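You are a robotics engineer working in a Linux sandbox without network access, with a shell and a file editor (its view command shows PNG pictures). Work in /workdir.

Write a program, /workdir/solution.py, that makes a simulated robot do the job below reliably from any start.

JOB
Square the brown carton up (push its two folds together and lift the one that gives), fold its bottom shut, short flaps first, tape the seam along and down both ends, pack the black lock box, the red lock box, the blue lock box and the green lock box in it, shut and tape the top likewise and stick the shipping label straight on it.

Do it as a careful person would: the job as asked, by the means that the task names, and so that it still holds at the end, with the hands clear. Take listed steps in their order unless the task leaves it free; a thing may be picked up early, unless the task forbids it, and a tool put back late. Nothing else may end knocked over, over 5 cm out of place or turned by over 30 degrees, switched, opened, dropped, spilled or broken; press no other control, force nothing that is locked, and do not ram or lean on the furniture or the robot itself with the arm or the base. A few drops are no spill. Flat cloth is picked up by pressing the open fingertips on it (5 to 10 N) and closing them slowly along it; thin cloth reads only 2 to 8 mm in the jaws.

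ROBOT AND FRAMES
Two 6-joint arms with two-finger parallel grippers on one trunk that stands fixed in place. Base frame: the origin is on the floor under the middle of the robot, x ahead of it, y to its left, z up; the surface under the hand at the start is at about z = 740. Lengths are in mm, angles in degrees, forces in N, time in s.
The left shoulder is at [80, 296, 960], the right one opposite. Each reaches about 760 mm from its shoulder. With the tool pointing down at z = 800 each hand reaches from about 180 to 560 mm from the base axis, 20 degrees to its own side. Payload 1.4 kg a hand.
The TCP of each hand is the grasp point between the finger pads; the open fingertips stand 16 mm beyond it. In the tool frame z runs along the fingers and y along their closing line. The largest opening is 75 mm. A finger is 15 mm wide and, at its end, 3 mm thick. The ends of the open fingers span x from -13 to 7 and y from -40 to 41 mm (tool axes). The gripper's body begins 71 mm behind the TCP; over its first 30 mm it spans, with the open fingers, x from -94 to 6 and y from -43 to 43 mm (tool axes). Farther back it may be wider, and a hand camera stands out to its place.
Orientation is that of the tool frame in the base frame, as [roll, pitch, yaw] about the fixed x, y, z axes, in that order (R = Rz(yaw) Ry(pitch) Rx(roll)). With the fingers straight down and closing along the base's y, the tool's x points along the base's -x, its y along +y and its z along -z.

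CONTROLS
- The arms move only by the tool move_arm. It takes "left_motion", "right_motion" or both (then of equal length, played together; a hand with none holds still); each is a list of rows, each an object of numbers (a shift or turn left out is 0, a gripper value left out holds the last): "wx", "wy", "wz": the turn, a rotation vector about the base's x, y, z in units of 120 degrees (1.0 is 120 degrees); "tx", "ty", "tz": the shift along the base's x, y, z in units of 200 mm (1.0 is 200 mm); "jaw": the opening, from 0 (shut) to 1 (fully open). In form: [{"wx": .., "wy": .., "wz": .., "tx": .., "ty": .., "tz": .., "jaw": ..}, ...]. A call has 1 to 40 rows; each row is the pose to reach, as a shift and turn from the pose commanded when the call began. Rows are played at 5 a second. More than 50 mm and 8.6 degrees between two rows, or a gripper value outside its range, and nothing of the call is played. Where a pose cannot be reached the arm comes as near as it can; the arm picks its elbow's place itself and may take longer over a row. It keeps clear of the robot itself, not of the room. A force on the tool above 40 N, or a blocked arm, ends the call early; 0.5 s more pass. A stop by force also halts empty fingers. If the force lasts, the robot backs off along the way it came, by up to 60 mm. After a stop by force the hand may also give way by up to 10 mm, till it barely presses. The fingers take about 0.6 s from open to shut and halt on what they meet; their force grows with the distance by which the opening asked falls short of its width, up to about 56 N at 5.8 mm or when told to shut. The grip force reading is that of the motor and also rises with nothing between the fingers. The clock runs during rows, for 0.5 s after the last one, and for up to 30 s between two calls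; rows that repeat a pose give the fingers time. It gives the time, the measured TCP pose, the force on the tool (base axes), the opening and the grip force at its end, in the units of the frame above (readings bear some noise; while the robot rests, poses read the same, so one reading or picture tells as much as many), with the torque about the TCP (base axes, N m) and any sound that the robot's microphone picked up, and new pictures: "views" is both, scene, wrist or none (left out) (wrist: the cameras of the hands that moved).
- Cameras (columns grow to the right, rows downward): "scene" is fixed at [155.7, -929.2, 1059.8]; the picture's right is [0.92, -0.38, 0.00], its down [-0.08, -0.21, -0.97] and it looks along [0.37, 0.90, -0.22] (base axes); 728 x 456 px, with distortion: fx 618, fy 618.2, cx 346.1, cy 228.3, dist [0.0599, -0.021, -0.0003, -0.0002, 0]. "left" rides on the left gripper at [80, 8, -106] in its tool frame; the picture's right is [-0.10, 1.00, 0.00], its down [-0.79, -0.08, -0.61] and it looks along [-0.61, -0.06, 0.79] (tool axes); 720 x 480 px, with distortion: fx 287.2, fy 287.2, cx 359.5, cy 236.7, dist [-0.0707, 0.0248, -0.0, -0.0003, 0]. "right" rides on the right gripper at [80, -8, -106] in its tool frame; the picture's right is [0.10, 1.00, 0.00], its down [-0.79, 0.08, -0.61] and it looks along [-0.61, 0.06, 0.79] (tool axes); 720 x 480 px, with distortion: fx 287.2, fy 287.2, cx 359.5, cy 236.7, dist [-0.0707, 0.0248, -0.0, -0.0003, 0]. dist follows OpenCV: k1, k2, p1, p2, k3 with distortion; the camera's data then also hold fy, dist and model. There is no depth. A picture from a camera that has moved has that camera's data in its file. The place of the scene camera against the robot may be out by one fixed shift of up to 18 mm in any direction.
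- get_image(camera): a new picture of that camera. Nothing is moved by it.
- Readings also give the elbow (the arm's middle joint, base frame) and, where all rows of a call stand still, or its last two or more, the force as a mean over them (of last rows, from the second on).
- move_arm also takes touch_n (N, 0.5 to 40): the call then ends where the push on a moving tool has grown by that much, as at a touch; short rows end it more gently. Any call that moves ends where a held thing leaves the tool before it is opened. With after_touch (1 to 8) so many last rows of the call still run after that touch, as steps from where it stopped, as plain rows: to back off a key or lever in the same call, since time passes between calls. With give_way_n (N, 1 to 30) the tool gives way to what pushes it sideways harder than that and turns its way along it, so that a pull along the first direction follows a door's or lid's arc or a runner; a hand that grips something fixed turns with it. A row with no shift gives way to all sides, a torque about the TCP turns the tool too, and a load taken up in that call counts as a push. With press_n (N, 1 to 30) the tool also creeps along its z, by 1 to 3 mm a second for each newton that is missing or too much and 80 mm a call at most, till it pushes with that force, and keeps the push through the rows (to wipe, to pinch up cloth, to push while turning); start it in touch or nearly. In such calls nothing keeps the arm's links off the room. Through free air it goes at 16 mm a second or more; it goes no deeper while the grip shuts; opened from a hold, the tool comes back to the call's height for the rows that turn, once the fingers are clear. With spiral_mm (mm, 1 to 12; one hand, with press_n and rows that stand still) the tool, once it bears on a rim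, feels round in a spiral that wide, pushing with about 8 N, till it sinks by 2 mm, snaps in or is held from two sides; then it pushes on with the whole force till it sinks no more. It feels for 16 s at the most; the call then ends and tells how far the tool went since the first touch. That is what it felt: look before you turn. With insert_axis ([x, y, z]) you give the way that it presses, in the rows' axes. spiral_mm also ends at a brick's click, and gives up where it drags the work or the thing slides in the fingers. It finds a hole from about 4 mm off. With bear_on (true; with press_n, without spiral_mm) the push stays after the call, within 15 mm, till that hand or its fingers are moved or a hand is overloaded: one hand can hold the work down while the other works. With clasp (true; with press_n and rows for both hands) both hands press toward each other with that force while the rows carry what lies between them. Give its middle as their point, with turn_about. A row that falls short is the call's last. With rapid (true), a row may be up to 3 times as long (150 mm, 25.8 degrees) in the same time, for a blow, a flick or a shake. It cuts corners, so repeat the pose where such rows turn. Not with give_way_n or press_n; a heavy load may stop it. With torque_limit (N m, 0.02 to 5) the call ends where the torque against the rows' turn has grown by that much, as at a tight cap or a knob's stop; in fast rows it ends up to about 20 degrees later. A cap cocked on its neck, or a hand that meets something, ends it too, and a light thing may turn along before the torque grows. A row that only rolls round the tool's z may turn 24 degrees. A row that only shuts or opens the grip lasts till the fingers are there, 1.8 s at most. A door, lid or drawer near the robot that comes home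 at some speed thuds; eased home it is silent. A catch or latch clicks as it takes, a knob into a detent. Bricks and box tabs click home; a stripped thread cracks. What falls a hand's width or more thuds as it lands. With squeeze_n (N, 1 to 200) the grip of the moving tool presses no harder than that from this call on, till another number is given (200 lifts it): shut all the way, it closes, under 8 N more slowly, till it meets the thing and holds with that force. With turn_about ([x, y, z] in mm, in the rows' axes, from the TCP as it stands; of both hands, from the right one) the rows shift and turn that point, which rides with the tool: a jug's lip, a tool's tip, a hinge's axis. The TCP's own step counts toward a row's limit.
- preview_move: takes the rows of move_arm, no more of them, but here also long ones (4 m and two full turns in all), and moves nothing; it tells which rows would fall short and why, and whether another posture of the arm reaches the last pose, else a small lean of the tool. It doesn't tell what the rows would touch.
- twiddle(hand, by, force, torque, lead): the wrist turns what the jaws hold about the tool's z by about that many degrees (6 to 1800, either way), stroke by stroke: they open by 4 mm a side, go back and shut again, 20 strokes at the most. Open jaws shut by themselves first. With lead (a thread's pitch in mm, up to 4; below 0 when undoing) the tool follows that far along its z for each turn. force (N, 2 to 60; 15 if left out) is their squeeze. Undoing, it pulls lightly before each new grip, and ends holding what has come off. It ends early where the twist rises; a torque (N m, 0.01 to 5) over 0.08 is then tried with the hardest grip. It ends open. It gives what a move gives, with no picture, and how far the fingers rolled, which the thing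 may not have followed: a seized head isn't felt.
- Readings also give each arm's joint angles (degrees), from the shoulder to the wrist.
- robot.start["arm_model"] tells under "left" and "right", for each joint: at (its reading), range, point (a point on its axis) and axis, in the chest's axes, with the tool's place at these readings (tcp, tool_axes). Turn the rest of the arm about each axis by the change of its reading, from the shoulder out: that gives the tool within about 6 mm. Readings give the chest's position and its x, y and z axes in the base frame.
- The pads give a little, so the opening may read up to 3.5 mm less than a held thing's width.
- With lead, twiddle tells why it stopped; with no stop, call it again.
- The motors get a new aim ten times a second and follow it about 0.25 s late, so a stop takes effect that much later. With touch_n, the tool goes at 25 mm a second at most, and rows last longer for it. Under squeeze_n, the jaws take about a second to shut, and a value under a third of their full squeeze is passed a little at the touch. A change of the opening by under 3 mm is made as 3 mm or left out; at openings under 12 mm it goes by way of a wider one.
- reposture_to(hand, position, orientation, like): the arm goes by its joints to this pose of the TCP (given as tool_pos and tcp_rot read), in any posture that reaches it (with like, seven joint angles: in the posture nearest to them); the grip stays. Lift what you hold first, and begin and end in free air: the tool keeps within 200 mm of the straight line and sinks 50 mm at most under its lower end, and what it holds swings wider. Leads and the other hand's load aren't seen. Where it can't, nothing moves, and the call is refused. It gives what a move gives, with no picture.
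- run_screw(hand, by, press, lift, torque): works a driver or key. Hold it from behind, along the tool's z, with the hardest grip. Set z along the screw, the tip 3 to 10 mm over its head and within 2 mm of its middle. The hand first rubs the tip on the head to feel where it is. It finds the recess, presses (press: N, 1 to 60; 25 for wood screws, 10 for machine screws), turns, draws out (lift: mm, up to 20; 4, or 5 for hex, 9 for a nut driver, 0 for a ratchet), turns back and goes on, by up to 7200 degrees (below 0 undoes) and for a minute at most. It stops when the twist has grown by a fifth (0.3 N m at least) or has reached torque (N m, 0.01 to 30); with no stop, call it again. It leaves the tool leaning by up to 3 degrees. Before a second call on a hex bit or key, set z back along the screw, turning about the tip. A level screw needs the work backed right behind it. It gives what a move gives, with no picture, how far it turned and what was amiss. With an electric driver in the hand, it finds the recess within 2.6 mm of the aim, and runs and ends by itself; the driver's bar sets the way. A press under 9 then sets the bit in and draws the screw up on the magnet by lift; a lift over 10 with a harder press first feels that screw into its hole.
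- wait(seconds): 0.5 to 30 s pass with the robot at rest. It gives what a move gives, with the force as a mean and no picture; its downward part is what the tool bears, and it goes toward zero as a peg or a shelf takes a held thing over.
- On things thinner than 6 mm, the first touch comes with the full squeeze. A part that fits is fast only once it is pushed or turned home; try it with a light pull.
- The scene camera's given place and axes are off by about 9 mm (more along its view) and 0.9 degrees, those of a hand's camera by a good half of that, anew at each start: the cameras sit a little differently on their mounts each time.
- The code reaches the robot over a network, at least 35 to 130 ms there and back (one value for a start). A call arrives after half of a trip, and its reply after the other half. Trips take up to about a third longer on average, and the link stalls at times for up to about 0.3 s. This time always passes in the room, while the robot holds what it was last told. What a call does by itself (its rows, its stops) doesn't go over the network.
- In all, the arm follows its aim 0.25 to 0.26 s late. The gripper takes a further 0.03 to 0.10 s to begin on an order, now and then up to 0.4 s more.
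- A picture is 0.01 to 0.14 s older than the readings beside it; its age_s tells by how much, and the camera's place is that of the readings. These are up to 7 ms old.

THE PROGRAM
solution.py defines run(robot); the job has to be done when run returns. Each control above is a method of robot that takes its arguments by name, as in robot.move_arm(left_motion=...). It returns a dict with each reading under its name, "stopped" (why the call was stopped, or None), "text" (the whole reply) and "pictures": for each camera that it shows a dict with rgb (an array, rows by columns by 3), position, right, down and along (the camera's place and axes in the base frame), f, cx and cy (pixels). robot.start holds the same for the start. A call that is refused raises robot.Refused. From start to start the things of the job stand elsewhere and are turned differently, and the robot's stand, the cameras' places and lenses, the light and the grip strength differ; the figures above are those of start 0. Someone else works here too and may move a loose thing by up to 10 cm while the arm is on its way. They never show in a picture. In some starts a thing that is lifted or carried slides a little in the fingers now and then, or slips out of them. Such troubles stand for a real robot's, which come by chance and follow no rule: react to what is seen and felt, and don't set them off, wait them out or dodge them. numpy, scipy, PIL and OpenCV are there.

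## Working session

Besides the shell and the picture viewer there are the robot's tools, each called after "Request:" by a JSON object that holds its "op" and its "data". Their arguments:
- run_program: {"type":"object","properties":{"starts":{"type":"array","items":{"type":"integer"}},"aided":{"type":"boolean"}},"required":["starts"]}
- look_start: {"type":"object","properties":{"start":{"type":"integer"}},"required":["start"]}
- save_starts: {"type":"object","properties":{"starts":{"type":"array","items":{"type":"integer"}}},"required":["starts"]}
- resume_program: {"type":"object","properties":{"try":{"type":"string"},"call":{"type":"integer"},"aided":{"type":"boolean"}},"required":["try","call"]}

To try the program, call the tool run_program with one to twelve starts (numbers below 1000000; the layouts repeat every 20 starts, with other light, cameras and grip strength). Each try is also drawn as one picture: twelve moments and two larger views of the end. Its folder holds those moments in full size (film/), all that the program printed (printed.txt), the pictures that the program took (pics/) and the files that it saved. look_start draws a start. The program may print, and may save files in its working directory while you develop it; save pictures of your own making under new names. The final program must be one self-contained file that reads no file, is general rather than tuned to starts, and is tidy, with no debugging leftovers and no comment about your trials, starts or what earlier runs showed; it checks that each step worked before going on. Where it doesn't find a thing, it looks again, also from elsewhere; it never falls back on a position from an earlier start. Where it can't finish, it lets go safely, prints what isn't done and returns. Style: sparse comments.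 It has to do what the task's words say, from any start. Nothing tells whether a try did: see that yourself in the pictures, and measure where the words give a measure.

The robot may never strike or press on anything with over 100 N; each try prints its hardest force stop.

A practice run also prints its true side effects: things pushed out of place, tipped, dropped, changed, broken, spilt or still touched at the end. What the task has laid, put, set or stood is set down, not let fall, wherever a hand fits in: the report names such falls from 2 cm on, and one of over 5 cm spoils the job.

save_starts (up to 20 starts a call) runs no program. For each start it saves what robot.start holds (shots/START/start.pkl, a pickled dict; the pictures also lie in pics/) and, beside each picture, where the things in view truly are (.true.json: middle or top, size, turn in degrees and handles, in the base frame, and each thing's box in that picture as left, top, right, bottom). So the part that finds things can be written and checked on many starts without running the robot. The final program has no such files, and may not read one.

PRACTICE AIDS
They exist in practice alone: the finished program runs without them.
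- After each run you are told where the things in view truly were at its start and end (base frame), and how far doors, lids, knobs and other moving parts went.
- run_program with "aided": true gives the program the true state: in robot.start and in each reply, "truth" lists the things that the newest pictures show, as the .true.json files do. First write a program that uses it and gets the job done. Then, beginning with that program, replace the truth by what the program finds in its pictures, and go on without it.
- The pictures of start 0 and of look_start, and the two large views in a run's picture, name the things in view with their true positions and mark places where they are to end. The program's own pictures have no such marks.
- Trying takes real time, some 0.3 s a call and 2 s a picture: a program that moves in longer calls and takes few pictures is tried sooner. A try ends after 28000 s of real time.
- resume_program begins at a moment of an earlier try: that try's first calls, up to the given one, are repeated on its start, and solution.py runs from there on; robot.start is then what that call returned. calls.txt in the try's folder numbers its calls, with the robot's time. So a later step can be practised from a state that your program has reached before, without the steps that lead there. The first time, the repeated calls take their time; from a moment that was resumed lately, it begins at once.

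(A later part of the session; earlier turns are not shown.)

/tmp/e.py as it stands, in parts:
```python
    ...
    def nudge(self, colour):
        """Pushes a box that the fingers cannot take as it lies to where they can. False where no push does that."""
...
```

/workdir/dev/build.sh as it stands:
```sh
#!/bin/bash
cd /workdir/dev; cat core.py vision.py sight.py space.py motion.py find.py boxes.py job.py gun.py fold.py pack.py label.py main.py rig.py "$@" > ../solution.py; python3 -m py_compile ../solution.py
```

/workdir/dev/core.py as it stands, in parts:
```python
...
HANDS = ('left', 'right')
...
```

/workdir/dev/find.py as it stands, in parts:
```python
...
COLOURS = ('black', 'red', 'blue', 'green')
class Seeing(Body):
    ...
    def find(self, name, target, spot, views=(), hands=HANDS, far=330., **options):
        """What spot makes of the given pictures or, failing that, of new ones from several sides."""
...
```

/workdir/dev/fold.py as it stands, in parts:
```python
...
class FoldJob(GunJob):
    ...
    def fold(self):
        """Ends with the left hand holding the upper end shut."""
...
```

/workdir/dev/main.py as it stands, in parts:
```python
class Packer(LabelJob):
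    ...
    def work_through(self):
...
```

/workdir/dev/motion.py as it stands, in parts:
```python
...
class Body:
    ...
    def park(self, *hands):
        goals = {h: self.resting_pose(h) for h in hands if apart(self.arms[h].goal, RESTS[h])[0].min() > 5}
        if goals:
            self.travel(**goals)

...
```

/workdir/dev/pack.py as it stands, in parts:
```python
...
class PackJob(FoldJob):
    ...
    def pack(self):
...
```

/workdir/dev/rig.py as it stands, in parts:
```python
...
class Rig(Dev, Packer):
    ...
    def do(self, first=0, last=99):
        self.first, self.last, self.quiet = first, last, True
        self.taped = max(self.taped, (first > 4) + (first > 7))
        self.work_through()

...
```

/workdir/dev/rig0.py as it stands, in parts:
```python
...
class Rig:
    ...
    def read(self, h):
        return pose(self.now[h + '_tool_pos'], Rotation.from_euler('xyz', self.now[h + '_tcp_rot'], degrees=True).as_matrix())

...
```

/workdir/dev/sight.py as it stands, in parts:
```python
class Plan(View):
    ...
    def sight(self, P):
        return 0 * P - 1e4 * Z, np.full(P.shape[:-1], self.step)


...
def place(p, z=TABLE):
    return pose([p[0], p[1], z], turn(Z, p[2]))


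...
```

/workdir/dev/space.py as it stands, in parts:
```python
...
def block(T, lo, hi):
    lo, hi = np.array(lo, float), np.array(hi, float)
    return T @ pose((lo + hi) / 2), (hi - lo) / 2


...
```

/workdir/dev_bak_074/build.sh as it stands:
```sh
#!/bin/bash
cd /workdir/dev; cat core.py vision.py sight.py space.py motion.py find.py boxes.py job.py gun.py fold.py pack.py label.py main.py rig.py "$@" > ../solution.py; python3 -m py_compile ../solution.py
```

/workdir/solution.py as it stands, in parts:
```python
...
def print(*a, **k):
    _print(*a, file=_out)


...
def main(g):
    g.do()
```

```bash
cd /workdir/dev; cat gun.py fold.py
```

```text
ROLLER, GUN_MASS = np.array([148., -53.5, 30.]), .44
TAPE_DEPTH, STEADY_WIDTH = 62, 36
WORK_GRIP = pose([-47, -19, 24], facing(0, 25, 0, 180))
GUN_BALLS = np.array([[35 + 38 * np.cos(a), 7 + 38 * np.sin(a), z, 18] for a in np.arange(0, 6.2, .63) for z in (17, 43)] +
                     [[x, -19, 29, 20] for x in (-135, -105, -75, -45)] +
                     [[x, y, z, 13] for x, y in ((148, -53.5), (126, -37), (104, -25)) for z in (13, 30, 47)])


def gun_on(S, along, up, lean):
    """The gun with its roller's axle at a place over the seam S, leaning forward from the upright."""
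    along, up, lean = np.broadcast_arrays(along, up, np.asarray(lean, float))
    return S @ pose(np.stack([along, 0 * along, up], -1), turn(Y, lean) @ np.array([[0, -1, 0], [0, 0, 1], [-1, 0, 0.]])) @ pose(-ROLLER)


def gun_ways(F, grip):
    T = F @ grip
    return np.stack([T @ pose(-65 * Z), T, shifted(T, 35 * Z)], -3)


class GunJob(Job):
    gun_used = False

    def hold_gun(self, grip):
        self.grip, self.carrying, arm = grip, 'gun', self.right
        arm.hold(grip, GUN_BALLS, [20, -8, 28], GUN_MASS)
        arm.point = apply(inv(grip), ROLLER)

    def take_gun(self, grip):
        """False where the gun is no longer where it was, or is missed."""
        there = self.arrive({'right': gun_ways(self.gun, grip)[0]}, self.find_gun, jaw={'right': 50})
        self.home = self.home if self.gun_used else self.gun
        if not there:
            return False
        way = gun_ways(self.gun, grip)
        self.go(right=way[1], speed=70, hold=1)
        self.stay('right', jaw={'right': 0}, hold=4)
        if not 18 < self.right.width < 26:
            self.stay('right', jaw={'right': 50}, hold=2)
            self.go(right=way[0], speed=100)
            return False
        self.hold_gun(grip)
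        self.gun_used = True
        self.blocks = {name: b for name, b in self.blocks.items() if not name.startswith('gun')}
        self.go(right=way[2], speed=60, hold=1, views='wrist')
        self.check_gun()
        return True

    def check_gun(self):
        """Looks how the gun sits in the fingers."""
        arm = self.right
        if arm.width < 15:
            raise Failed('the tape gun has left the fingers')
        F, slips = arm.now @ inv(self.grip), [[x, 0, 0, 0, pitch, 0] for x in (0, -12, 12) for pitch in (0, 10)]
        seen, share, length = GUN.carried(self.seen(False), F, [8, 1, 4, 1, 5, 1], slips)
        print('   in hand gun', (inv(F) @ seen)[:3, 3], rotvec((inv(F) @ seen)[:3, :3]), round(share, 2), round(length))  # dev
        self.show_gun()  # dev
        if share > .65 and length > 200 and not near(F @ pose(40 * Z), seen @ pose(40 * Z), 10, 8):
            self.hold_gun(inv(seen) @ arm.now)

    def lay_gun(self, F):
        self.travel(right=gun_ways(F, self.grip)[2], hold=1, views='wrist')
        self.check_gun()
        way = gun_ways(F, self.grip)
        self.go(right=way[1], speed=40)
        self.release('right', 50)
        self.put_gun(F)
        self.go(right=way[0], speed=100)
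        self.find_gun()

    def gun_places(self):
        """Places at which the gun is out of the way and can be taken for work, best first."""
        x, y, yaw = combinations(np.arange(100, 561, 20), np.arange(-680, -329, 20), np.arange(-60, 121, 10))
        F = pose(np.c_[x, y, 0 * x + TABLE], turn(Z, yaw))
        P = apply(F[:, None], GUN_BALLS[::2, :3])
        room = np.min([block_gap(P, 18, *b) for name, b in {**self.blocks, 'zone': self.zone}.items() if not name.startswith(('gun', 'table'))], 0)
        usable = (room > 20) & (self.on_table(P[:, :10]).min(1) > 20) & (self.on_table(P).min(1) > -30)
        F, bonus = F[usable], np.minimum(room, 70)[usable] / 10 - norm(F[usable, :3, 3] - self.home[:3, 3], axis=1) / 60
        return F[[i for score, i in self.ranked('right', gun_ways(F, WORK_GRIP), ('gun', 'table'), 50, bonus)]]

    def move_gun(self, places):
        x, tilt, roll = np.transpose([(-70, 0, 0), (-66, 15, 0), (-64, 30, 0), (-47, 25, 180), (-47, 10, 180), (-47, -5, 180), (-50, -20, 180)])
        grips = pose(np.c_[x, 0 * x - 19, 0 * x + 24], facing(0, tilt, 0, roll))
        for attempt in range(4):
            found = np.reshape(self.ranked('right', gun_ways(self.gun, grips), ('gun', 'table'), 50, -np.abs(tilt) / 10), (-1, 2))
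            k, j = combinations(np.arange(len(found)), np.arange(len(places)))
            score, i = found[k, 0], found[k, 1].astype(int)
            best = len(k) and self.ranked('right', gun_ways(places[j], grips[i]), ('gun', 'table'), 50, score - j / 10, count=20)
            if not best:
                raise Failed('no way to move the tape gun')
            n = best[0][1]
            print('move gun', placing(places[j[n]]), x[i[n]], tilt[i[n]], roll[i[n]], best[0][0])  # dev
            if self.take_gun(grips[i[n]]):
                return self.lay_gun(places[j[n]])
        raise Failed('the tape gun cannot be taken')

    def ready_gun(self):
        """Turns the gun on the table where the hand cannot take it for work as it lies."""
        found = self.ranked('right', gun_ways(self.gun, WORK_GRIP)[None], ('gun', 'table'), 50)
        if not found or found[0][0] < 4:
            self.move_gun(self.gun_places())

    def return_gun(self):
        x, y, yaw = combinations([0, -12, 12], [0, -12, 12], [0, -10, 10])
        order = np.argsort(np.abs(x) + np.abs(y) + np.abs(yaw))
        for attempt in range(3):
            if near(self.gun, self.home, 25, 15):
                return
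            self.move_gun((self.home @ pose(np.c_[x, y, 0 * x], turn(Z, yaw)))[order])
        raise Failed('the tape gun is not back in its place')

    def fetch_gun(self):
        for attempt in range(4):
            self.ready_gun()
            if self.take_gun(WORK_GRIP):
                return
        raise Failed('the tape gun cannot be taken')

    def roll(self, s, z, lean, force, give=0., speed=35, **options):
        """One step of the gun's roller round the carton. Contact shifts the surface's place by up to give, the readings correct the drift."""
        S, force, held = self.seam, np.asarray(force, float), self.left.tip
        change = np.abs(force - self.right.push @ S[:3, :3]) @ [1, 0, .5]
        counter = np.array([-.7 * force[0], -apply(inv(S), held)[1] / 130 * abs(force[0]), -20])
        self.go(left=self.left.goal, right=gun_on(S @ pose(self.bias + self.trim), s, z, lean) @ self.grip, speed=speed, spin=15, hold=1,
                rows=int(change), push={'right': S[:3, :3] @ force, 'left': S[:3, :3] @ counter}, **options)
        self.seam = S @ pose((self.left.tip - held) @ S[:3, 0] * X)
        err = apply(inv(self.seam), self.right.tip) - [s, 0, z] - self.bias
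        if norm(err) < 25:
            self.bias = np.clip(self.bias + np.clip(err, -give, give) * (force != 0), -14, 14)
            self.trim = np.clip(self.trim - .6 * err * (force == 0), -12, 12)
        self.state(self.count, s, z, round(lean), 'F', self.right.exerted() @ S[:3, :3], 'err', err, 'bias', self.bias, 'trim', self.trim, 'slid', apply(inv(self.carton), self.seam[:3, 3])[1].round(1))  # dev
        self.sounds += [word for word in str(self.reply.get('heard')).split(', ') if word in ('rip', 'snap')]
        return err

    def steady(self, rights):
        """The left fingertips, spread so that it cannot spin, press the carton down beside the seam, clear of these poses of the right hand."""
        along, azimuth, tilt, roll = combinations([60, 72, 84], np.arange(90, 141, 10), [30, 40, 50, 60, 70], [0, 180])
        T = self.seam @ tip_at(np.c_[along, 0 * along - 55, 0 * along], facing(azimuth, tilt, 0, roll))
        ways = shifted(T[:, None], np.array([30, 0])[:, None] * Z)
        found = self.ranked('left', ways, 'carton', STEADY_WIDTH, -tilt / 6)
        if not found:
            raise Failed('the carton cannot be steadied')
        score, i = np.array(found).T
        i = i.astype(int)
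        with self.left.supposing(push=-20 * Z), self.right.supposing(push=0 * Z):
            gap = np.min([self.arm_gap(T[i], right[None], (STEADY_WIDTH, None)) for right in rights], 0)
        k = np.argmax(np.minimum(gap, 16) + score / 2)
        print('steady', gap[k], score[k], along[i[k]], azimuth[i[k]], tilt[i[k]], roll[i[k]])  # dev
        self.go(left=shifted(self.left.goal, 25 * Z), push={'left': 0 * Z}, speed=50)
        self.travel(left=ways[i[k], 0], jaw={'left': STEADY_WIDTH})
        self.go(left=shifted(T[i[k]], 2 * Z), speed=50)
        self.go(left=T[i[k]], speed=5, push={'left': -14 * Z})
        self.state(self.count, 'steady', self.left.exerted(), apply(inv(self.seam), self.left.tip))  # dev

    def tape(self):
        """Up one end, along the seam and down the other, where leaning back brings the blade onto the tape. False where the strip is not whole."""
        self.seam = self.carton @ pose((TALL / 2 + 2) * Z, turn(Z, 90))
        self.bias, self.trim, self.sounds = -4.5 * Z, np.zeros(3), []
        self.travel(right=gun_on(self.seam, -160, -55, 0) @ self.grip, hold=1, views='wrist')
        self.check_gun()
        if not near(self.grip, WORK_GRIP, 1, 1):
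            raise Failed('the tape gun has slid in the fingers')
        self.roll(-140, -TAPE_DEPTH, 0, 0 * X)
        self.roll(-134, -TAPE_DEPTH, 0, 0 * X)
        self.roll(-127, -TAPE_DEPTH, 0, 1.5 * X, 8)
        for z, give in ((-TAPE_DEPTH, 3), (-45, 1), (-28, 1)):
            self.roll(-125, z, 0, 5.5 * X, give)
        begun, self.sounds = 'rip' in self.sounds, []
        if self.roll(-125, -11, 0, 5.5 * X)[0] < 10:
            self.roll(-126, -10, 1, 0 * X)
            self.roll(-124, 20, 2, 0 * X)
            self.roll(-100, 20, 4, 0 * X)
            self.roll(-98, 13, 5, -2 * Z, 8)
        stops = np.array([-98, -75, -50, -35, -20, 10, 40, 70, 96])
        leans = np.interp(stops, [-100, -20, 100], [5, 10, 39])
        gaps = self.arm_gap(self.left.goal[None], gun_on(self.seam, stops, 12, leans) @ self.grip)
        for k, (s, lean) in enumerate(zip(stops, leans)):
            if k == np.clip(np.argmax(gaps < 8), 3, 5):
                self.steady(gun_on(self.seam @ pose(self.bias + self.trim), [60, 108, 134, 125, 128], [12, 17, 5, -62, -62], [30, 42, 45, 47, 31]) @ self.grip)
            self.roll(s, 12, lean, -6 * Z, 2)
        self.roll(108, 17, 42, 0 * X)
        self.bias[0] = 0
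        for attempt in range(3):
            self.roll(135, 14, 44, 0 * X)
            if self.roll(136, -11, 46, 0 * X)[2] < 10:
                break
            self.seam, self.trim[2] = self.seam @ pose(10 * X), 0
        self.roll(126, -11, 47, -1.5 * X, 8)
        for z in (-11, -28):
            self.roll(125, z, 47, -6 * X, 2)
        whole, self.sounds = begun and 'snap' not in self.sounds and len(self.sounds) > 6, []
        for z in (-45, -TAPE_DEPTH):
            self.roll(125, z, 47, -6 * X, 2)
        whole &= 'rip' in self.sounds
        for s, lean in ((125, 41), (126, 36), (128, 31)):
            self.roll(s, -TAPE_DEPTH, lean, -5 * X)
            if self.sounds[-1:] == ['snap']:
                break
        self.roll(135, -TAPE_DEPTH, lean, 0 * X)
        self.go(right=gun_on(self.seam, [160, 160], [-55, 40], [38, 25]) @ self.grip)
        self.go(left=self.above('left', 30), push={'left': 0 * Z}, speed=60)
        return whole


SHORT_STEPS = np.array([-22, -22, 0, 20, 35, 50, 70, 90, 105, 118])
LONG_STEPS = np.array([-15, -15, 0, 15, 30, 44, 58, 74, 90])
PINCH_STEPS = np.array([0, 15, 27, 38, 45, 52])
HOLD_STEPS, HOLD_WIDTH = np.array([10, 10, 28, 45, 60, 75, 90]), 40
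SPREAD = 70
FOOT = np.array([-52, 0, -16.5])
SHORT_FLAPS = ('carton inside', 'carton flap 090', 'carton flap 270')


class FoldJob(GunJob):
    def set_flaps(self, *flaps):
        self.put_carton(self.carton, flaps, self.below)

    def flap_ways(self, side, angles, along, both=False):
        """Ways of pushing a flap through these angles with the shut fingertips, or both spread along it, and how good each is."""
        inward, sideways, roll, change = combinations(np.arange(-40, 41, 10), [0] if both else np.arange(-45, 46, 15),
                                                      np.arange(0, 360, 180 if both else 30), [0, .5])
        lean = 1 - change[:, None] * np.clip(angles / angles[-1], 0, 1)
        R = turn(Y, inward[:, None] * lean) @ turn(X, sideways[:, None] * lean) @ (DOWN @ turn(Z, roll))[:, None]
        ways = self.on_flap(side, angles, along, self.carton[:3, :3] @ turn(Z, side) @ R)
        ways[:, 0, 2, 3] += 45
        self.info = np.c_[inward, sideways, roll, change]  # dev
        return ways, -np.abs(inward - 25 + angles[2]) / 6 - np.abs(sideways) / 15

    def foot_ways(self, side):
        """Ways of pressing both short flaps down with the long edge of the fingers, leaving room for one long flap."""
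        lean, way_round, skew, x = combinations(np.arange(-40, 41, 10), [90, -90], [-20, -10, 0, 10, 20], [-10, -20, -30])
        R = turn(Y, lean) @ turn(Z, way_round + skew) @ DOWN @ turn(Y, 34)
        feet = self.carton @ pose(R=turn(Z, side)) @ tip_at(x[:, None] * X + (TALL / 2 - 8) * Z, R, FOOT)
        return shifted(feet[:, None], np.array([95, 45, 0, 0, 0, 0, 30, 95])[:, None] * Z), -np.abs(lean) / 10 - np.abs(skew) / 10

    def pinch_ways(self, side):
        """Ways of taking a flap by a corner, turning it inward and letting it go."""
        end, y, swing, roll = combinations([1, -1], [70, 80, 90, 98], np.arange(30, 81, 10), [90, -90])
        grips = pose(np.c_[0 * y, end * y, 0 * y + 56], turn(X, -end * swing) @ DOWN @ turn(Z, roll))
        ways = self.carton @ flap_pose(side, np.maximum(np.r_[0, PINCH_STEPS, PINCH_STEPS[2]], min(self.flaps[side], 45))) @ grips[:, None]
        ways[:, [0, -1]] = ways[:, [0, -1]] @ pose(-65 * Z)
        self.pinfo = np.c_[end, y, swing, roll]  # dev
        return ways, -np.abs(y - 80) / 10

    def hold_ways(self, side):
        """Ways of pressing the last flap down and holding both, a finger on either side of the seam."""
        tilt, way_round, y = combinations(np.arange(20, 61, 5), [90, -90], [40, 50, 60, 70, 80])
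        R = self.carton[:3, :3] @ turn(-X, tilt) @ turn(Z, way_round) @ DOWN
        tips = apply(self.carton @ flap_pose(side, HOLD_STEPS), [3.5, 0, 55]) - (HOLD_WIDTH / 2 + 1.5) * self.carton[:3, :3] @ heading(side)
        tips[0, 2] += 45
        self.hinfo = np.c_[tilt, way_round, y]  # dev
        return tip_at(tips + y[:, None, None] * self.carton[:3, 1], R[:, None], [0, 0, 15]), -np.abs(tilt - 45) / 10 - y / 3

    def bear(self, side, angle, force):
        return -force * (self.carton @ flap_pose(side, angle))[:3, 0]

    def plan_short(self):
        ways, ranks = {}, {}
        for h, side in zip(HANDS, (90, 270)):
            ways[h], bonus = self.flap_ways(side, SHORT_STEPS, 0, h == 'left')
            ranks[h] = self.ranked(h, ways[h], SHORT_FLAPS, SPREAD * (h == 'left'), bonus, count=60)
        score, i, j = self.pair(ways, ranks, (SPREAD, 0))
        if i is None:
            raise Failed('no room to fold the short flaps')
        print('short', score)  # dev
        return {'left': ways['left'][i], 'right': ways['right'][j]}

    def fold_short(self):
        """Both short flaps are pushed over at once, so that the forces cancel; spread fingers keep the walls square."""
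        for attempt in range(4):
            self.set_up()
            ways = self.plan_short()
            at = lambda k: {h: ways[h][k] for h in HANDS}
            if self.arrive(at(0), self.find_carton, jaw={'left': SPREAD, 'right': 0}):
                break
        else:
            raise Failed('the carton does not stay in its place')
        self.go(**at(1), speed=80)
        self.go(**at(2), speed=40)
        for k, force in enumerate((4.5, 4.5, 4.5, 3.5, 2.5, 2.5, 2.5), 3):
            push = {h: self.bear(side, SHORT_STEPS[k], force) for h, side in zip(HANDS, (90, 270))}
            self.go(**at(k), speed=45, push=push, hold=1 + 15 * (k == len(SHORT_STEPS) - 1))
            self.state(self.count, SHORT_STEPS[k], self.left.exerted(), self.right.exerted())  # dev
        self.go(**at([8, 7, 6]), speed=70, push={h: 0 * Z for h in HANDS})
        self.go(**{h: self.above(h, 60) for h in HANDS})
        self.set_flaps(0, 70, 0, 70)
        self.find_carton()

    def plan_long(self):
        """The long flap that goes first, the left hand's way with it, and the right hand's way onto the short flaps."""
        options, flaps = [], dict(self.flaps)
        for side in [side for side in (0, 180) if flaps[180 - side] < flaps[side] + 18]:
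            (ways, bonus), (feet, ease) = self.pinch_ways(side), self.foot_ways(side)
            swept = [block(self.carton @ flap_pose(180 - side, a), [-2, -LONG / 2, 0], [2, LONG / 2, FLAP]) for a in range(10, 91, 10)]
            gap = np.min([block_gap(*self.left.balls(ways[:, 5], 4), *b) for b in swept], 0)
            ways, bonus = ways[gap > 3], (bonus + np.minimum(gap, 12) - 12)[gap > 3]
            self.pinfo = np.c_[self.pinfo, gap][gap > 3]  # dev
            self.set_flaps(-5, 98, -5, 98)
            ranks = {'left': self.ranked('left', ways, ('carton inside', f'carton flap {side:03}'), 4, bonus, most=6, count=80)}
            self.set_flaps(*np.roll([42, 90, -10, 90], side // 90))
            ranks['right'] = self.ranked('right', feet, SHORT_FLAPS, 0, ease, most=8, count=40)
            self.set_flaps(*flaps.values())
            score, i, j = self.pair({'right': feet, 'left': ways[:, [0, 1, 1, 2, 3, 4, 4, 4]]}, ranks)
            if i is not None:
                options.append((score, side, ways[i], feet[j]))
                print('   pinch', side, round(score, 1), self.pinfo[i], [round(s, 1) for s, k in ranks['left'] if k == i])  # dev
        if not options:
            raise Failed('no room to fold the long flaps')
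        print('long', [o[:2] for o in options])  # dev
        return max(options, key=lambda o: o[0])[1:]

    def fold_long(self):
        """The right hand keeps the short flaps down while the left turns a long one over them; then the last one follows."""
        for attempt in range(4):
            self.set_up()
            side, pinch, foot = self.plan_long()
            if self.arrive({'left': pinch[0], 'right': foot[0]}, self.find_carton, jaw={'right': 0, 'left': 30}):
                break
        else:
            raise Failed('the carton does not stay in its place')
        self.right.point = FOOT
        self.go(left=pinch[1], right=foot[1], speed=60)
        self.go(left=pinch[1], right=foot[2], speed=40, push={'right': -4 * Z}, jaw={'left': 0}, squeeze_n=40, hold=2)
        self.state(self.count, 'foot', self.right.exerted(), self.left.width)  # dev
        crease = inv(self.left.now) @ self.carton @ flap_pose(side, 0)
        crease[1, 3] = 0
        self.go(left=pinch[2:5], spin=20, push={'left': -3 * Z}, hold=1)
        if not 1 < self.left.width < 6:
            raise Failed('the first long flap is not in the fingers')
        self.go(right=foot[-1], speed=80, push={'right': 0 * Z})
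        self.right.point = TIP
        self.go(left=pinch[5], spin=20, hold=1)
        self.state(self.count, 'turned')  # dev
        self.set_flaps(*np.roll([45, 88, 0, 88], side // 90))
        self.follow_pinch(side, crease)
        way, hold = self.plan_last(side)
        self.push_last(side, way, pinch, crease)
        if not self.taped:
            self.draw_square(180 - side)
        self.go(left=pinch[4:2:-1], spin=25, push={'left': 0 * Z})
        self.stay('left', jaw={'left': 26}, hold=2)
        self.go(left=pinch[7], speed=60)
        self.state(self.count, 'let go')  # dev
        self.set_flaps(*np.roll([28, 90, 90, 90], side // 90))
        self.hold_shut(side, self.carton @ hold)
        self.go(right=self.above('right', 60), push={'right': 0 * Z})
        self.state(self.count, 'held', self.left.exerted())  # dev

    def plan_last(self, side):
        """In the carton's frame: the right fingertips' way on the flap opposite, and the left ones' way to hold both down."""
        other = 180 - side
        ways, bonus = zip(*[self.flap_ways(other, LONG_STEPS, y * (1 - other / 90)) for y in (-5, -20, -35)])
        ways, bonus = np.concatenate(ways), np.concatenate([b - 2 * k for k, b in enumerate(bonus)])
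        ranks = {'right': self.ranked('right', ways, SHORT_FLAPS + (f'carton flap {other:03}', f'carton wall {other}'), 0, bonus, False, 8, 120)}
        holds, bonus = self.hold_ways(side)
        ranks['left'] = self.ranked('left', holds, 'carton', HOLD_WIDTH, bonus)
        score, i, j = self.pair({'left': holds, 'right': ways[:, [-1] * len(HOLD_STEPS)]}, ranks, (HOLD_WIDTH, 0))
        if i is None:
            raise Failed('no room to fold the last flap')
        print('last', score, self.hinfo[i], self.info[j % len(self.info)], j // len(self.info))  # dev
        return inv(self.carton) @ ways[j], inv(self.carton) @ holds[i]

    def follow_pinch(self, side, crease):
        """Takes the carton's place from the crease of the flap in the left fingers."""
        C = self.left.now @ crease
        K = place([*C[:2, 3], bearing(C[:3, 1]) - 90 - side], self.carton[2, 3]) @ pose(-WIDE / 2 * heading(side))
        self.put_carton(K, self.flaps.values(), self.below)

    def push_last(self, side, way, pinch, crease):
        """The fingertips stay a little ahead of the flap. Where it lags they press harder, and the first flap is rocked to free it."""
        last, force, k, stuck = 180 - side, 7., 3, 0
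        self.travel(right=self.carton @ way[0])
        self.go(right=self.carton @ way[1], speed=80)
        self.go(right=self.carton @ way[2], speed=40)
        for step in range(16):
            push = self.bear(last, LONG_STEPS[k], force)
            self.go(left=pinch[(5, 5, 4, 6, 6, 4)[stuck % 6]], right=self.carton @ way[k], speed=45, spin=20,
                    push={'right': push, 'left': -push * [1, 1, 0] - 3 * Z}, hold=1)
            self.follow_pinch(side, crease)
            x, y, z = apply(inv(self.carton @ flap_pose(last, LONG_STEPS[k])), apply(self.right.now, [-1.5, 0, 12]))
            lag = np.degrees(np.arctan2(x - 6, z))
            self.state(self.count, LONG_STEPS[k], 'lag', round(lag), 'r', round(z), round(force, 1), placing(self.carton), self.left.exerted(), self.right.exerted())  # dev
            force = np.clip(force + lag / 6, 6, 11)
            k, stuck = (k + 1, 0) if lag < 8 else (k, stuck + 1)
            if k == len(way):
                return self.stay('right', push={'right': -10 * Z})
        raise Failed('the last flap does not fold')

    def draw_square(self, side):
        """The fingertips on the last flap draw its wall along until the corners are square."""
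        skew = np.radians(np.clip(self.shear + .5, -1.8, 1.8)) * WIDE * (side / 90 - 1)
        along = np.sign(skew) * self.carton[:3, 1]
        before = (self.right.tip - self.left.tip) @ along
        for step in range(6 * (abs(skew) > 1)):
            self.go(right=shifted(self.right.goal, 4 * along), rows=2, hold=1)
            self.state(self.count, 'draw', round(skew, 1), round((self.right.tip - self.left.tip) @ along - before, 1))  # dev
            if (self.right.tip - self.left.tip) @ along - before > abs(skew):
                break

    def hold_shut(self, side, way):
        self.travel(left=way[0], jaw={'left': HOLD_WIDTH})
        self.go(left=way[1:3], speed=60)
        for k, force in enumerate((3.5, 6, 6.5), 3):
            self.go(left=way[k], speed=45, push={'left': self.bear(side, HOLD_STEPS[k], force)})
            self.state(self.count, self.left.exerted())  # dev
        self.go(left=way[-1], speed=30, push={'left': -15 * Z}, hold=2)

    def press_shut(self):
        """Presses both long flaps down where they have been folded before."""
        ways, bonus = self.hold_ways(0)
        ways = shifted(ways[:, -1:], np.array([60, 0])[:, None] * Z)
        found = self.ranked('left', ways, 'carton', HOLD_WIDTH, bonus)
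        if not found:
            raise Failed('the carton is out of reach')
        self.travel(left=ways[found[0][1], 0], jaw={'left': HOLD_WIDTH})
        self.go(left=ways[found[0][1], 1], speed=30, push={'left': -15 * Z}, hold=2)

    def fold(self):
        """Ends with the left hand holding the upper end shut."""
        if min(self.flaps[0], self.flaps[180]) > 55:
            self.press_shut()
        else:
            if min(self.flaps[90], self.flaps[270]) < 55 and max(self.flaps[0], self.flaps[180]) < 20:
                self.fold_short()
            self.fold_long()
        self.set_flaps(*SHUT)
        self.find_carton(hands=('right',))
        if not self.shut:
            raise Failed('the flaps are not down')
```

```bash
cd /workdir/dev; cat label.py; grep -c "" vision.py sight.py; grep -n "# dev" vision.py sight.py | cut -c1-160
```

```text
LABEL_BAR, LABEL_FREE = -28., 99.
LABEL_BALLS = np.array([[x, y, z, 14] for x in (-26, 0, 26) for y, z in ((12, 0), (38, -3), (62, -8), (85, -15), (70, -35))])


def tab(F, y, z, pitch):
    """The label's held end over the frame F, pointing down by pitch."""
    y, z, pitch = np.broadcast_arrays(y, z, np.asarray(pitch, float))
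    return F @ pose(np.stack([0 * y, y, z], -1), turn(-X, pitch))


class LabelJob(PackJob):
    labelled = False

    def find_label(self, views=()):
        F = self.label
        spot = lambda views: LABEL_TOP.spot(views, placing(F), (.8, 200), turns=np.arange(-60, 61, 7.5))
        self.put_label(place(self.find('label', apply(F, 75 * Z), spot, views, ('left',), 260.)))
        return near(F, self.label, 6, 3)

    def label_place(self):
        return self.carton @ pose([-32, 0, TALL / 2 + 2], turn(Z, 180))

    def plan_label(self):
        """The left hand's grip on the label's free end, and its way in and up again."""
        pitch, swing, up = (a[:, None] for a in combinations(np.arange(0, 41, 5), np.arange(-50, 51, 10), [1, -1]))
        grips = tip_at(0 * Z, turn(Z, swing) @ np.array([axes(Y, y=s * Z) for s in up[:, 0]])[:, None])
        pinch = tab(self.label @ pose(75 * Z), LABEL_BAR, 0, pitch) @ pose((57 - LABEL_FREE - LABEL_BAR) * Y) @ grips
        peel = tab(self.label @ pose(75 * Z), [-37, -22, -7, -7], [11, 44, 76, 125], pitch + (30 - pitch) * [.3, 1, 1, 1]) @ grips
        ways = np.concatenate([shifted(pinch @ pose(-50 * Z), -pitch[..., None] / 4 * Z), shifted(pinch, -pitch[..., None] / 4 * Z), pinch, peel], 1)
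        stick = tab(self.label_place(), [-10, -32], [120, 8], 30) @ grips
        ease = np.minimum(self.left.room(stick).min(1), 10) * 2 - pitch[:, 0] / 4 - np.abs(swing[:, 0]) / 8 - 20
        found = self.ranked('left', ways, ('label', 'table', *COLOURS), 40, ease, most=6)
        if not found:
            raise Failed('the label is out of reach')
        i = found[0][1]
        print('label', found[0][0], pitch[i, 0], swing[i, 0], up[i, 0])  # dev
        return grips[i, 0], ways[i]

    def take_label(self):
        """Pinches the end that stands out from the feeder and peels the label off."""
        arm = self.left
        self.park('right')
        self.find_label()
        self.grip, way = self.plan_label()
        self.travel(left=way[0], jaw={'left': 40})
        self.go(left=way[1], speed=50, hold=1)
        self.go(left=way[2], rows=5, jaw={'left': 0}, hold=4)
        self.go(left=way[3:], speed=30, hold=1, views='wrist')
        self.show_label()  # dev
        arm.hold(self.grip, LABEL_BALLS)
        self.carrying = 'label'
        del self.blocks['label']

    def check_label(self):
        """Looks from above how the label sits in the fingers. False where it sits otherwise than was thought."""
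        F = self.left.now @ inv(self.grip)

        def spot(views):
            with self.left.supposing(held=NOTHING):
                views = self.seen()
            slips = [[x, y, 0, 0, 0, yaw] for x in (0, -8, 8) for y in (0, -10) for yaw in (0, -8, 8, -16, 16)]
            seen, share, length = HELD_LABEL.carried(views, F, [6, 6, 2, 4, 1.5, 10], slips)
            print('   in hand label', placing(inv(F) @ seen), round(share, 2), round(length))  # dev
            return place(placing(inv(F) @ seen) * [1, 0, 1], 0) if share > .7 and length > 180 else None

        slip = self.find('label', apply(F, 50 * Y), spot, (), ('right',), 230.)
        self.grip = inv(slip) @ self.grip
        self.left.hold(self.grip, LABEL_BALLS)
        return near(slip, pose(), 10, 4)

    def plan_dabs(self, G, left):
        """How the right hand stands to press the label down, its fingers spread across it."""
        lean, side, way_round = combinations(np.arange(-10, 51, 10), [-8, -4, 0, 4, 8], [90, -90])
        R = G[:3, :3] @ turn(-X, lean) @ turn(Y, side) @ turn(Z, way_round) @ DOWN
        ways = tip_at(apply(G, [[0, 50, 40], [0, 50, 0], [0, 20, 0], [0, -54, 0], [0, -54, 20]]), R[:, None])
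        found = self.ranked('right', ways, 'carton', 60, -np.abs(side) - np.abs(lean - 15) / 10)
        if not found:
            raise Failed('the label cannot be pressed on')
        with self.left.supposing(held=NOTHING):
            score, i = max((score + min(self.arm_gap(left, ways[i, 2], (0, 60)), 15), i) for score, i in found)
        print('dabs', score, lean[i], side[i], way_round[i])  # dev
        return R[i]

    def dab(self, G, R, places, stay=False):
        for y in places:
            T = tip_at(apply(G, y * Y), R)
            self.go(right=shifted(T, 8 * Z), speed=70)
            self.go(right=T, rows=4, push={'right': -7 * Z}, hold=1)
            if not (stay and y == places[-1]):
                self.go(right=shifted(T, 8 * Z), rows=2, push={'right': 0 * Z})

    def stick_label(self):
        """The label's far end lands first and is pressed on; the left hand slips out, and the rest is pressed on."""
        for attempt in range(4):
            self.travel(left=tab(self.label_place(), -10, 90, 30) @ self.grip, hold=1)
            self.show_label()  # dev
            if self.check_label() & self.find_carton(self.seen(), ('right',)):
                break
        G = self.label_place()
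        way = tab(G, [-10, -10, -21, -27, -30, -32], [80, 61, 45, 30, 18, 10], 30) @ self.grip
        R = self.plan_dabs(G, way[-1])
        self.go(left=way[0], speed=50, hold=1)
        self.go(left=way[1:], speed=25, hold=1)
        self.show_label()  # dev
        self.left.held = NOTHING
        self.travel(right=tip_at(apply(G, [0, 50, 40]), R), jaw={'right': 44})
        self.dab(G, R, (50, 35, 20), True)
        self.go(left=shifted(way[-1], 4 * Z), jaw={'left': 10}, hold=3)
        self.go(left=shifted(way[-1], 4 * Z - 45 * G[:3, 1]), speed=25)
        self.left.drop()
        self.carrying, self.labelled = None, True
        self.go(left=self.above('left', 50) @ pose(-40 * Z), right=shifted(self.right.goal, 8 * Z), push={'right': 0 * Z})
        self.dab(G, R, (7, -6, -19, -32, -45))
        self.go(right=self.above('right', 50))

    def smooth_label(self):
        """Looks where the label lies and presses it on all over."""
        self.park('left')
        G = self.label_place()
        spot = lambda views: STUCK_LABEL.spot(views, placing(G), (.7, 150), 40, np.arange(-15, 16, 5))
        L = place(self.find('label', G[:3, 3], spot, (), ('right',), 230.), G[2, 3])
        print('   stuck', placing(inv(G) @ L), [(round(f[1], 2), round(f[2])) for f in STUCK_LABEL.fits])  # dev
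        self.show_label()  # dev
        R = self.plan_dabs(L, self.left.goal)
        self.travel(right=tip_at(apply(L, [0, 50, 40]), R), jaw={'right': 56})
        self.dab(L, R, np.linspace(50, -50, 7))
        self.stay('right', jaw={'right': 14})
        self.dab(L, R, np.linspace(-50, 50, 8))
        self.go(right=self.above('right', 50), views='wrist')
        self.show_label()  # dev
        if not near(G, L, 40, 8):
            print('The label is not straight.')

    def put_label_on(self):
        if not self.labelled:
            if self.carrying is None:
                self.set_up()
                self.take_label()
            self.stick_label()
        self.smooth_label()

    def put_label_back(self):
        way = tab(self.label @ pose(75 * Z), -42, [70, 3], 15) @ self.grip
        self.travel(left=way[0])
        self.go(left=way[1], speed=30)
        self.release('left', 10)
        self.go(left=way[1] @ pose(-50 * Z), speed=25)
vision.py:214
sight.py:208
sight.py:146:        self.fits = fits  # dev
sight.py:153:        self.fits = [(p, share, length)]  # dev
sight.py:154:        print('   stays', (p - known)[:3], round(share, 2), round(length))  # dev
```

```bash
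cd /workdir/dev; cat > final.sh <<'E'
#!/bin/bash
cd /workdir/dev
{ cat <<'H'
"""Squares up a flat carton, folds and tapes its bottom, packs four lock boxes, shuts and tapes the top and labels it."""
H
cat core.py vision.py sight.py space.py motion.py find.py boxes.py job.py gun.py fold.py pack.py label.py main.py | grep -v '# dev$'
cat <<'T'


def run(robot):
    Packer(robot).work_through()
T
} > ../solution.py
python3 -m py_compile ../solution.py && wc ../solution.py
E
chmod +x final.sh; ./final.sh; cd ..; grep -n "print(\|self\.state\|self\.count\|self\.info\|pinfo\|hinfo\|show_\|\.fits\|time\.\|open(\|pickle\|truth\|#" solution.py | cut -c1-170; python3 - <<'E'
import ast,builtins,symtable,re
src=open('/workdir/solution.py').read()
ns={}; exec(src,ns)
def walk(t):
    for s in t.get_symbols():
        if s.is_global() and s.is_referenced() and s.get_name() not in ns and not hasattr(builtins,s.get_name()): print('undefined',s.get_name(),t.get_name())
    for c in t.get_children(): walk(c)
walk(symtable.symtable(src,'s','exec'))
tree=ast.parse(src)
for n in ast.walk(tree):
    if isinstance(n,(ast.FunctionDef,ast.ClassDef)) and len(re.findall(r'\b'+n.name+r'\b',src))<2: print('unused',n.name)
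for k in ns:
    if k.isupper() and len(re.findall(r'\b'+k+r'\b',src))<2: print('unused const',k)
st={n.attr for n in ast.walk(tree) if isinstance(n,ast.Attribute) and isinstance(n.ctx,ast.Store)}|{n.name for n in ast.walk(tree) if isinstance(n,ast.FunctionDef)}|{n.id for n in ast.walk(tree) if isinstance(n,ast.Name) and isinstance(n.ctx,ast.Store)}
print('attrs never set',{n.attr for n in ast.walk(tree) if isinstance(n,ast.Attribute) and isinstance(n.value,ast.Name) and n.value.id=='self' and n.attr not in st})
E
```

```text
  2479  16488 127394 ../solution.py
2382:            print('The label is not straight.')
2465:                    print(f'Trouble with {name}: {reason}')
2475:                return print('Not done: ' + ', '.join(name for name, step in steps[k:]))
undefined a top
undefined b top
undefined y top
undefined z top
undefined x top
undefined h top
undefined s top
unused run
unused on_level
attrs never set {'__dict__'}
```

Request:
{"op": "run_program", "data": {"starts": [226]}}

```text
start 226: the program ran to its end; ended at 1027 s after 478 calls; force stops 0; side effects: none; picture: runs/079_start226/film.png
truly, at the start (base frame, mm): brown carton middle [355.0, -82.0, 742.0], turned -91.0 degrees; black lock box middle [356.0, 122.0, 758.0], turned -10.0 degrees; brown carton inside top [315.0, -81.0, 818.0], turned -91.0 degrees; red lock box middle [367.0, 276.0, 758.0], turned -13.0 degrees; blue lock box middle [634.0, -77.0, 758.0], turned 175.0 degrees; green lock box middle [525.0, 58.0, 758.0], turned -164.0 degrees; shipping label middle [636.0, 149.0, 815.0], turned -98.0 degrees; brown carton front bottom flap middle [271.0, -81.0, 742.0], turned to 0.0 degrees (shut 90.0, open 0.0); brown carton left bottom flap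 middle [276.0, -46.0, 748.0], turned to 0.0 degrees (shut 90.0, open 0.0); brown carton left wall middle [356.0, -47.0, 748.0], turned to 2.0 degrees (shut 90.0, open 0.0); brown carton back bottom flap middle [269.0, -231.0, 751.0], turned to 0.0 degrees (shut 90.0, open 0.0); brown carton back wall middle [353.0, -232.0, 751.0], turned to 178.0 degrees (shut 90.0, open 0.0); brown carton left top flap middle [435.0, -48.0, 748.0], turned to 0.0 degrees (shut 90.0, open 0.0); brown carton front top flap middle [439.0, -83.0, 742.0], turned to 0.0 degrees (shut 90.0, open 0.0); brown carton right bottom flap middle [272.0, -266.0, 744.0], turned to -0.0 degrees (shut 90.0, open 0.0); brown carton right wall middle [352.0, -267.0, 744.0], turned to 2.0 degrees (shut 90.0, open 0.0)
truly, at the end (base frame, mm): brown carton middle [463.0, -93.0, 787.0], turned -52.0 degrees; shipping label middle [380.0, -167.0, 835.0], turned -143.0 degrees; brown carton back top flap middle [372.0, -164.0, 833.0], turned to 90.2 degrees (shut 90.0, open 0.0); brown carton back wall middle [341.0, -187.0, 787.0], turned to 90.2 degrees (shut 90.0, open 0.0); brown carton right top flap middle [447.0, -199.0, 829.0], turned to 89.9 degrees (shut 90.0, open 0.0); brown carton left top flap middle [357.0, -82.0, 829.0], turned to 89.9 degrees (shut 90.0, open 0.0); brown carton right wall middle [470.0, -229.0, 787.0], turned to 89.8 degrees (shut 90.0, open 0.0); brown carton back bottom flap middle [372.0, -164.0, 742.0], turned to 90.0 degrees (shut 90.0, open 0.0); brown carton front top flap middle [433.0, -116.0, 833.0], turned to 90.2 degrees (shut 90.0, open 0.0); brown carton left wall middle [334.0, -51.0, 787.0], turned to 89.8 degrees (shut 90.0, open 0.0); blue tape gun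 middle [462.0, -524.0, 769.0], turned 7.0 degrees
truly, parts that move: brown carton front bottom flap turns from 90 (shut) to 0 (open) degrees: 0 at the start, -2.7 to 90.3 on the way, 90 at the end; brown carton left bottom flap turns from 90 (shut) to 0 (open) degrees: 0 at the start, 0 to 120.7 on the way, 89.7 at the end; brown carton left wall turns from 90 (shut) to 0 (open) degrees: 2 at the start, 2 to 91 on the way, 89.8 at the end; brown carton back bottom flap turns from 90 (shut) to 0 (open) degrees: 0 at the start, -14.5 to 90.3 on the way, 90 at the end; brown carton back wall turns from 90 (shut) to 0 (open) degrees: 178 at the start, 45.5 to 178 on the way, 90.2 at the end; brown carton left top flap turns from 90 (shut) to 0 (open) degrees: 0 at the start, 0 to 118.8 on the way, 89.9 at the end; brown carton front top flap turns from 90 (shut) to 0 (open) degrees: 0 at the start, -15.2 to 90.3 on the way, 90.2 at the end; brown carton right bottom flap turns from 90 (shut) to 0 (open) degrees: -0 at the start, -0 to 120.9 on the way, 89.7 at the end
```

View /workdir/runs/079_start226/film.png

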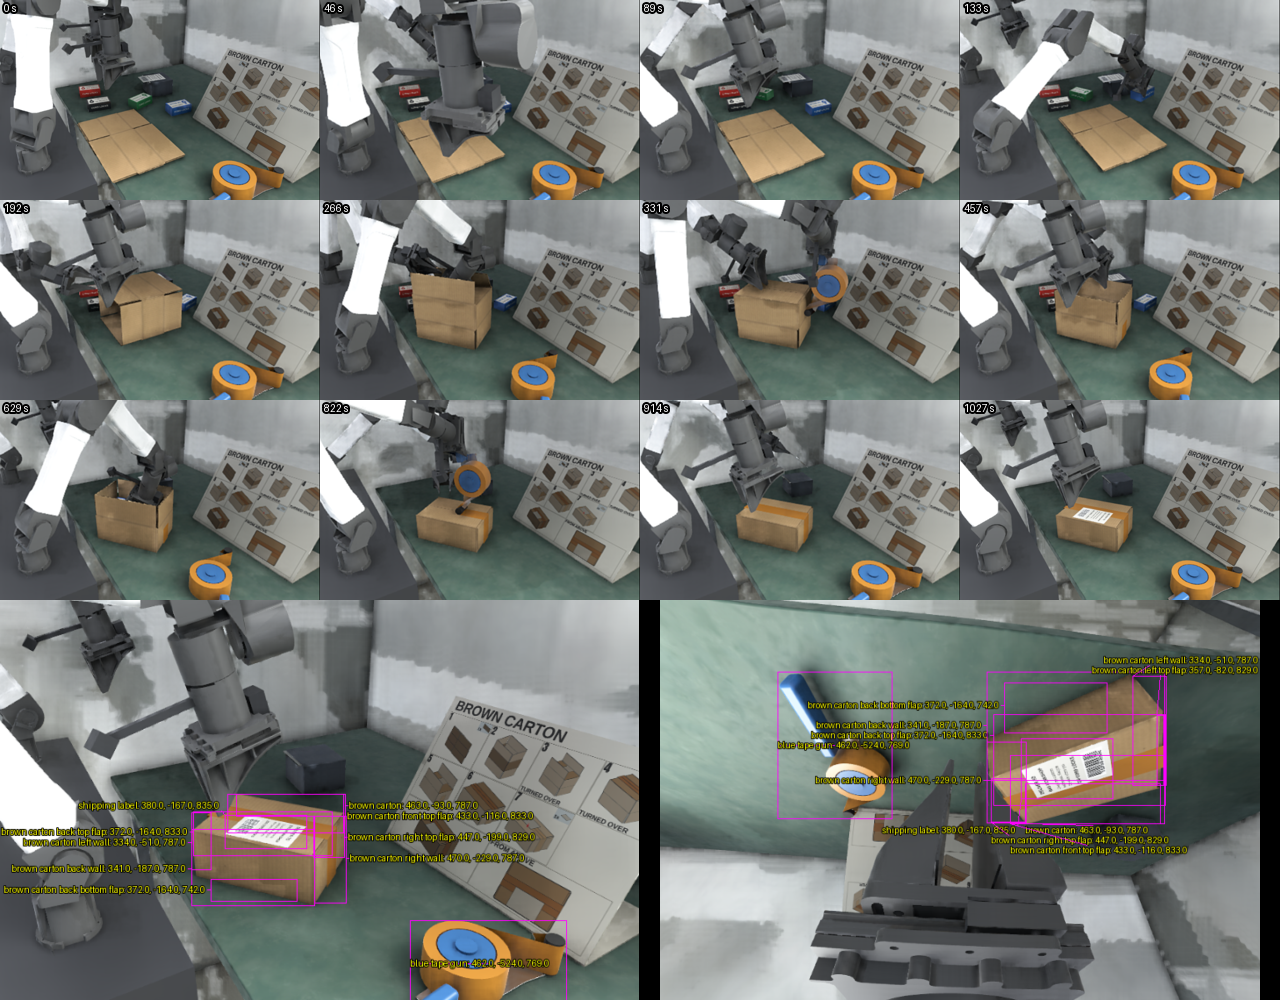

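```bash
cd /workdir/runs/079_start226; ls; ls film; ls pics | wc -l; ls pics | tail -12; cat printed.txt | head; head -3 calls.txt; cat ../../dev/snd.py
```

```text
calls.txt
film
film.png
pics
printed.txt
solution.py
00_0s.png
01_46s.png
02_89s.png
03_133s.png
04_192s.png
05_266s.png
06_331s.png
07_457s.png
08_629s.png
09_822s.png
10_914s.png
11_1027s.png
290
439_right.json
439_right.png
441_left.json
441_left.png
445_left.json
445_left.png
448_right.json
448_right.png
481_right.json
481_right.png
530_right.json
530_right.png
1 2.4 s move_arm
2 4.8 s move_arm
3 8.4 s move_arm
import re,sys,glob
for f in sys.argv[1:]:
    out=[];h=''
    for l in open(f'/workdir/runs/{f}/out.txt'):
        m=re.match(r'#\d+ .*heard: ([a-z, ]*)',l)
        if m: h=''.join(w.strip()[0] for w in m.group(1).split(',') if w.strip()).replace('s','S'); continue
        m=re.match(r'\s+(\d+) (-?\d+) (-?\d+) (\d+) F ',l)
        if m:
            if m.group(2)=='-140': out.append(f'\n  #{m.group(1)}')
            out.append((h if 'S' not in h else f'{h}@{m.group(2)},{m.group(3)},{m.group(4)}') or '.'); h=''
        elif l.startswith('sealed'): out.append(h+' '+l.strip()[7:]); h=''
    print(f,' '.join(out))
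```

```bash
cd /workdir; python3 - <<'E'
import cv2,numpy as np
a=cv2.imread('runs/079_start226/film/11_1027s.png'); print(a.shape)
b=cv2.imread('start0/pics/000_scene.png'); print(b.shape)
c=cv2.imread('runs/079_start226/pics/530_right.png')
h,w=a.shape[:2]
crop=cv2.resize(a[int(h*.2):int(h*.85), int(w*.6):],None,fx=2.6*400/h,fy=2.6*400/h,interpolation=cv2.INTER_CUBIC)
H=crop.shape[0]
c=cv2.resize(c[0:330,160:600],None,fx=H/330,fy=H/330,interpolation=cv2.INTER_CUBIC)
cv2.imwrite('v/m.png',np.hstack([crop,c[:H]]) if c.shape[0]>=H else crop)
E
```

```text
(400, 640, 3)
(456, 728, 3)
```

View /workdir/v/m.png

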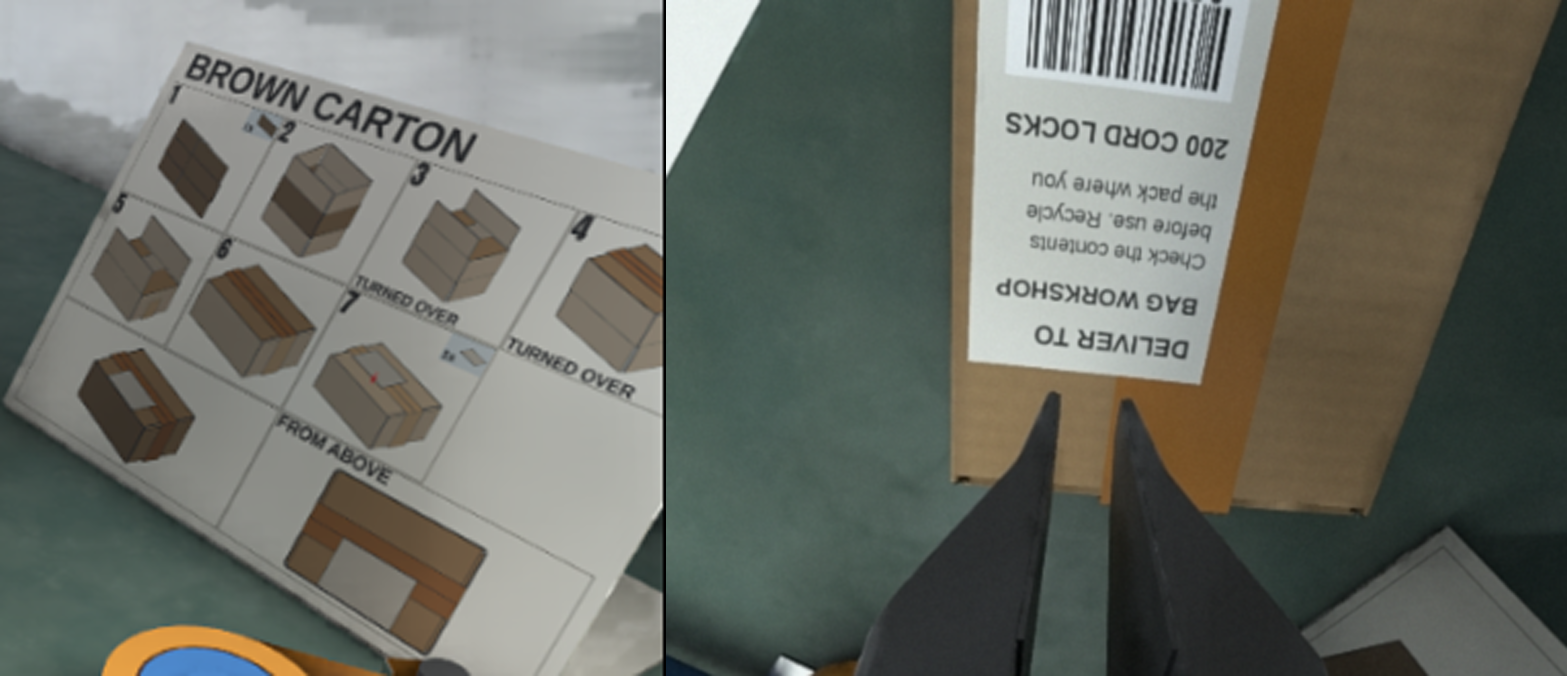

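```bash
cd /workdir/dev; grep -n "on_level" *.py | cut -c1-100; cat > e52.py <<'E'


SRC = (None, None)


def main(g):
    g.do(0, 1)
    g.zone = block(place([425, -135, 39]), [-95, -125, 0], [155, 125, 36])
    for colour in COLOURS:
        g.park(*HANDS)
        print('nudged', g.nudge(colour))
    g.park(*HANDS)
E
./build.sh e52.py
```

```text
vision.py:79:    def on_level(self, u, z):
```

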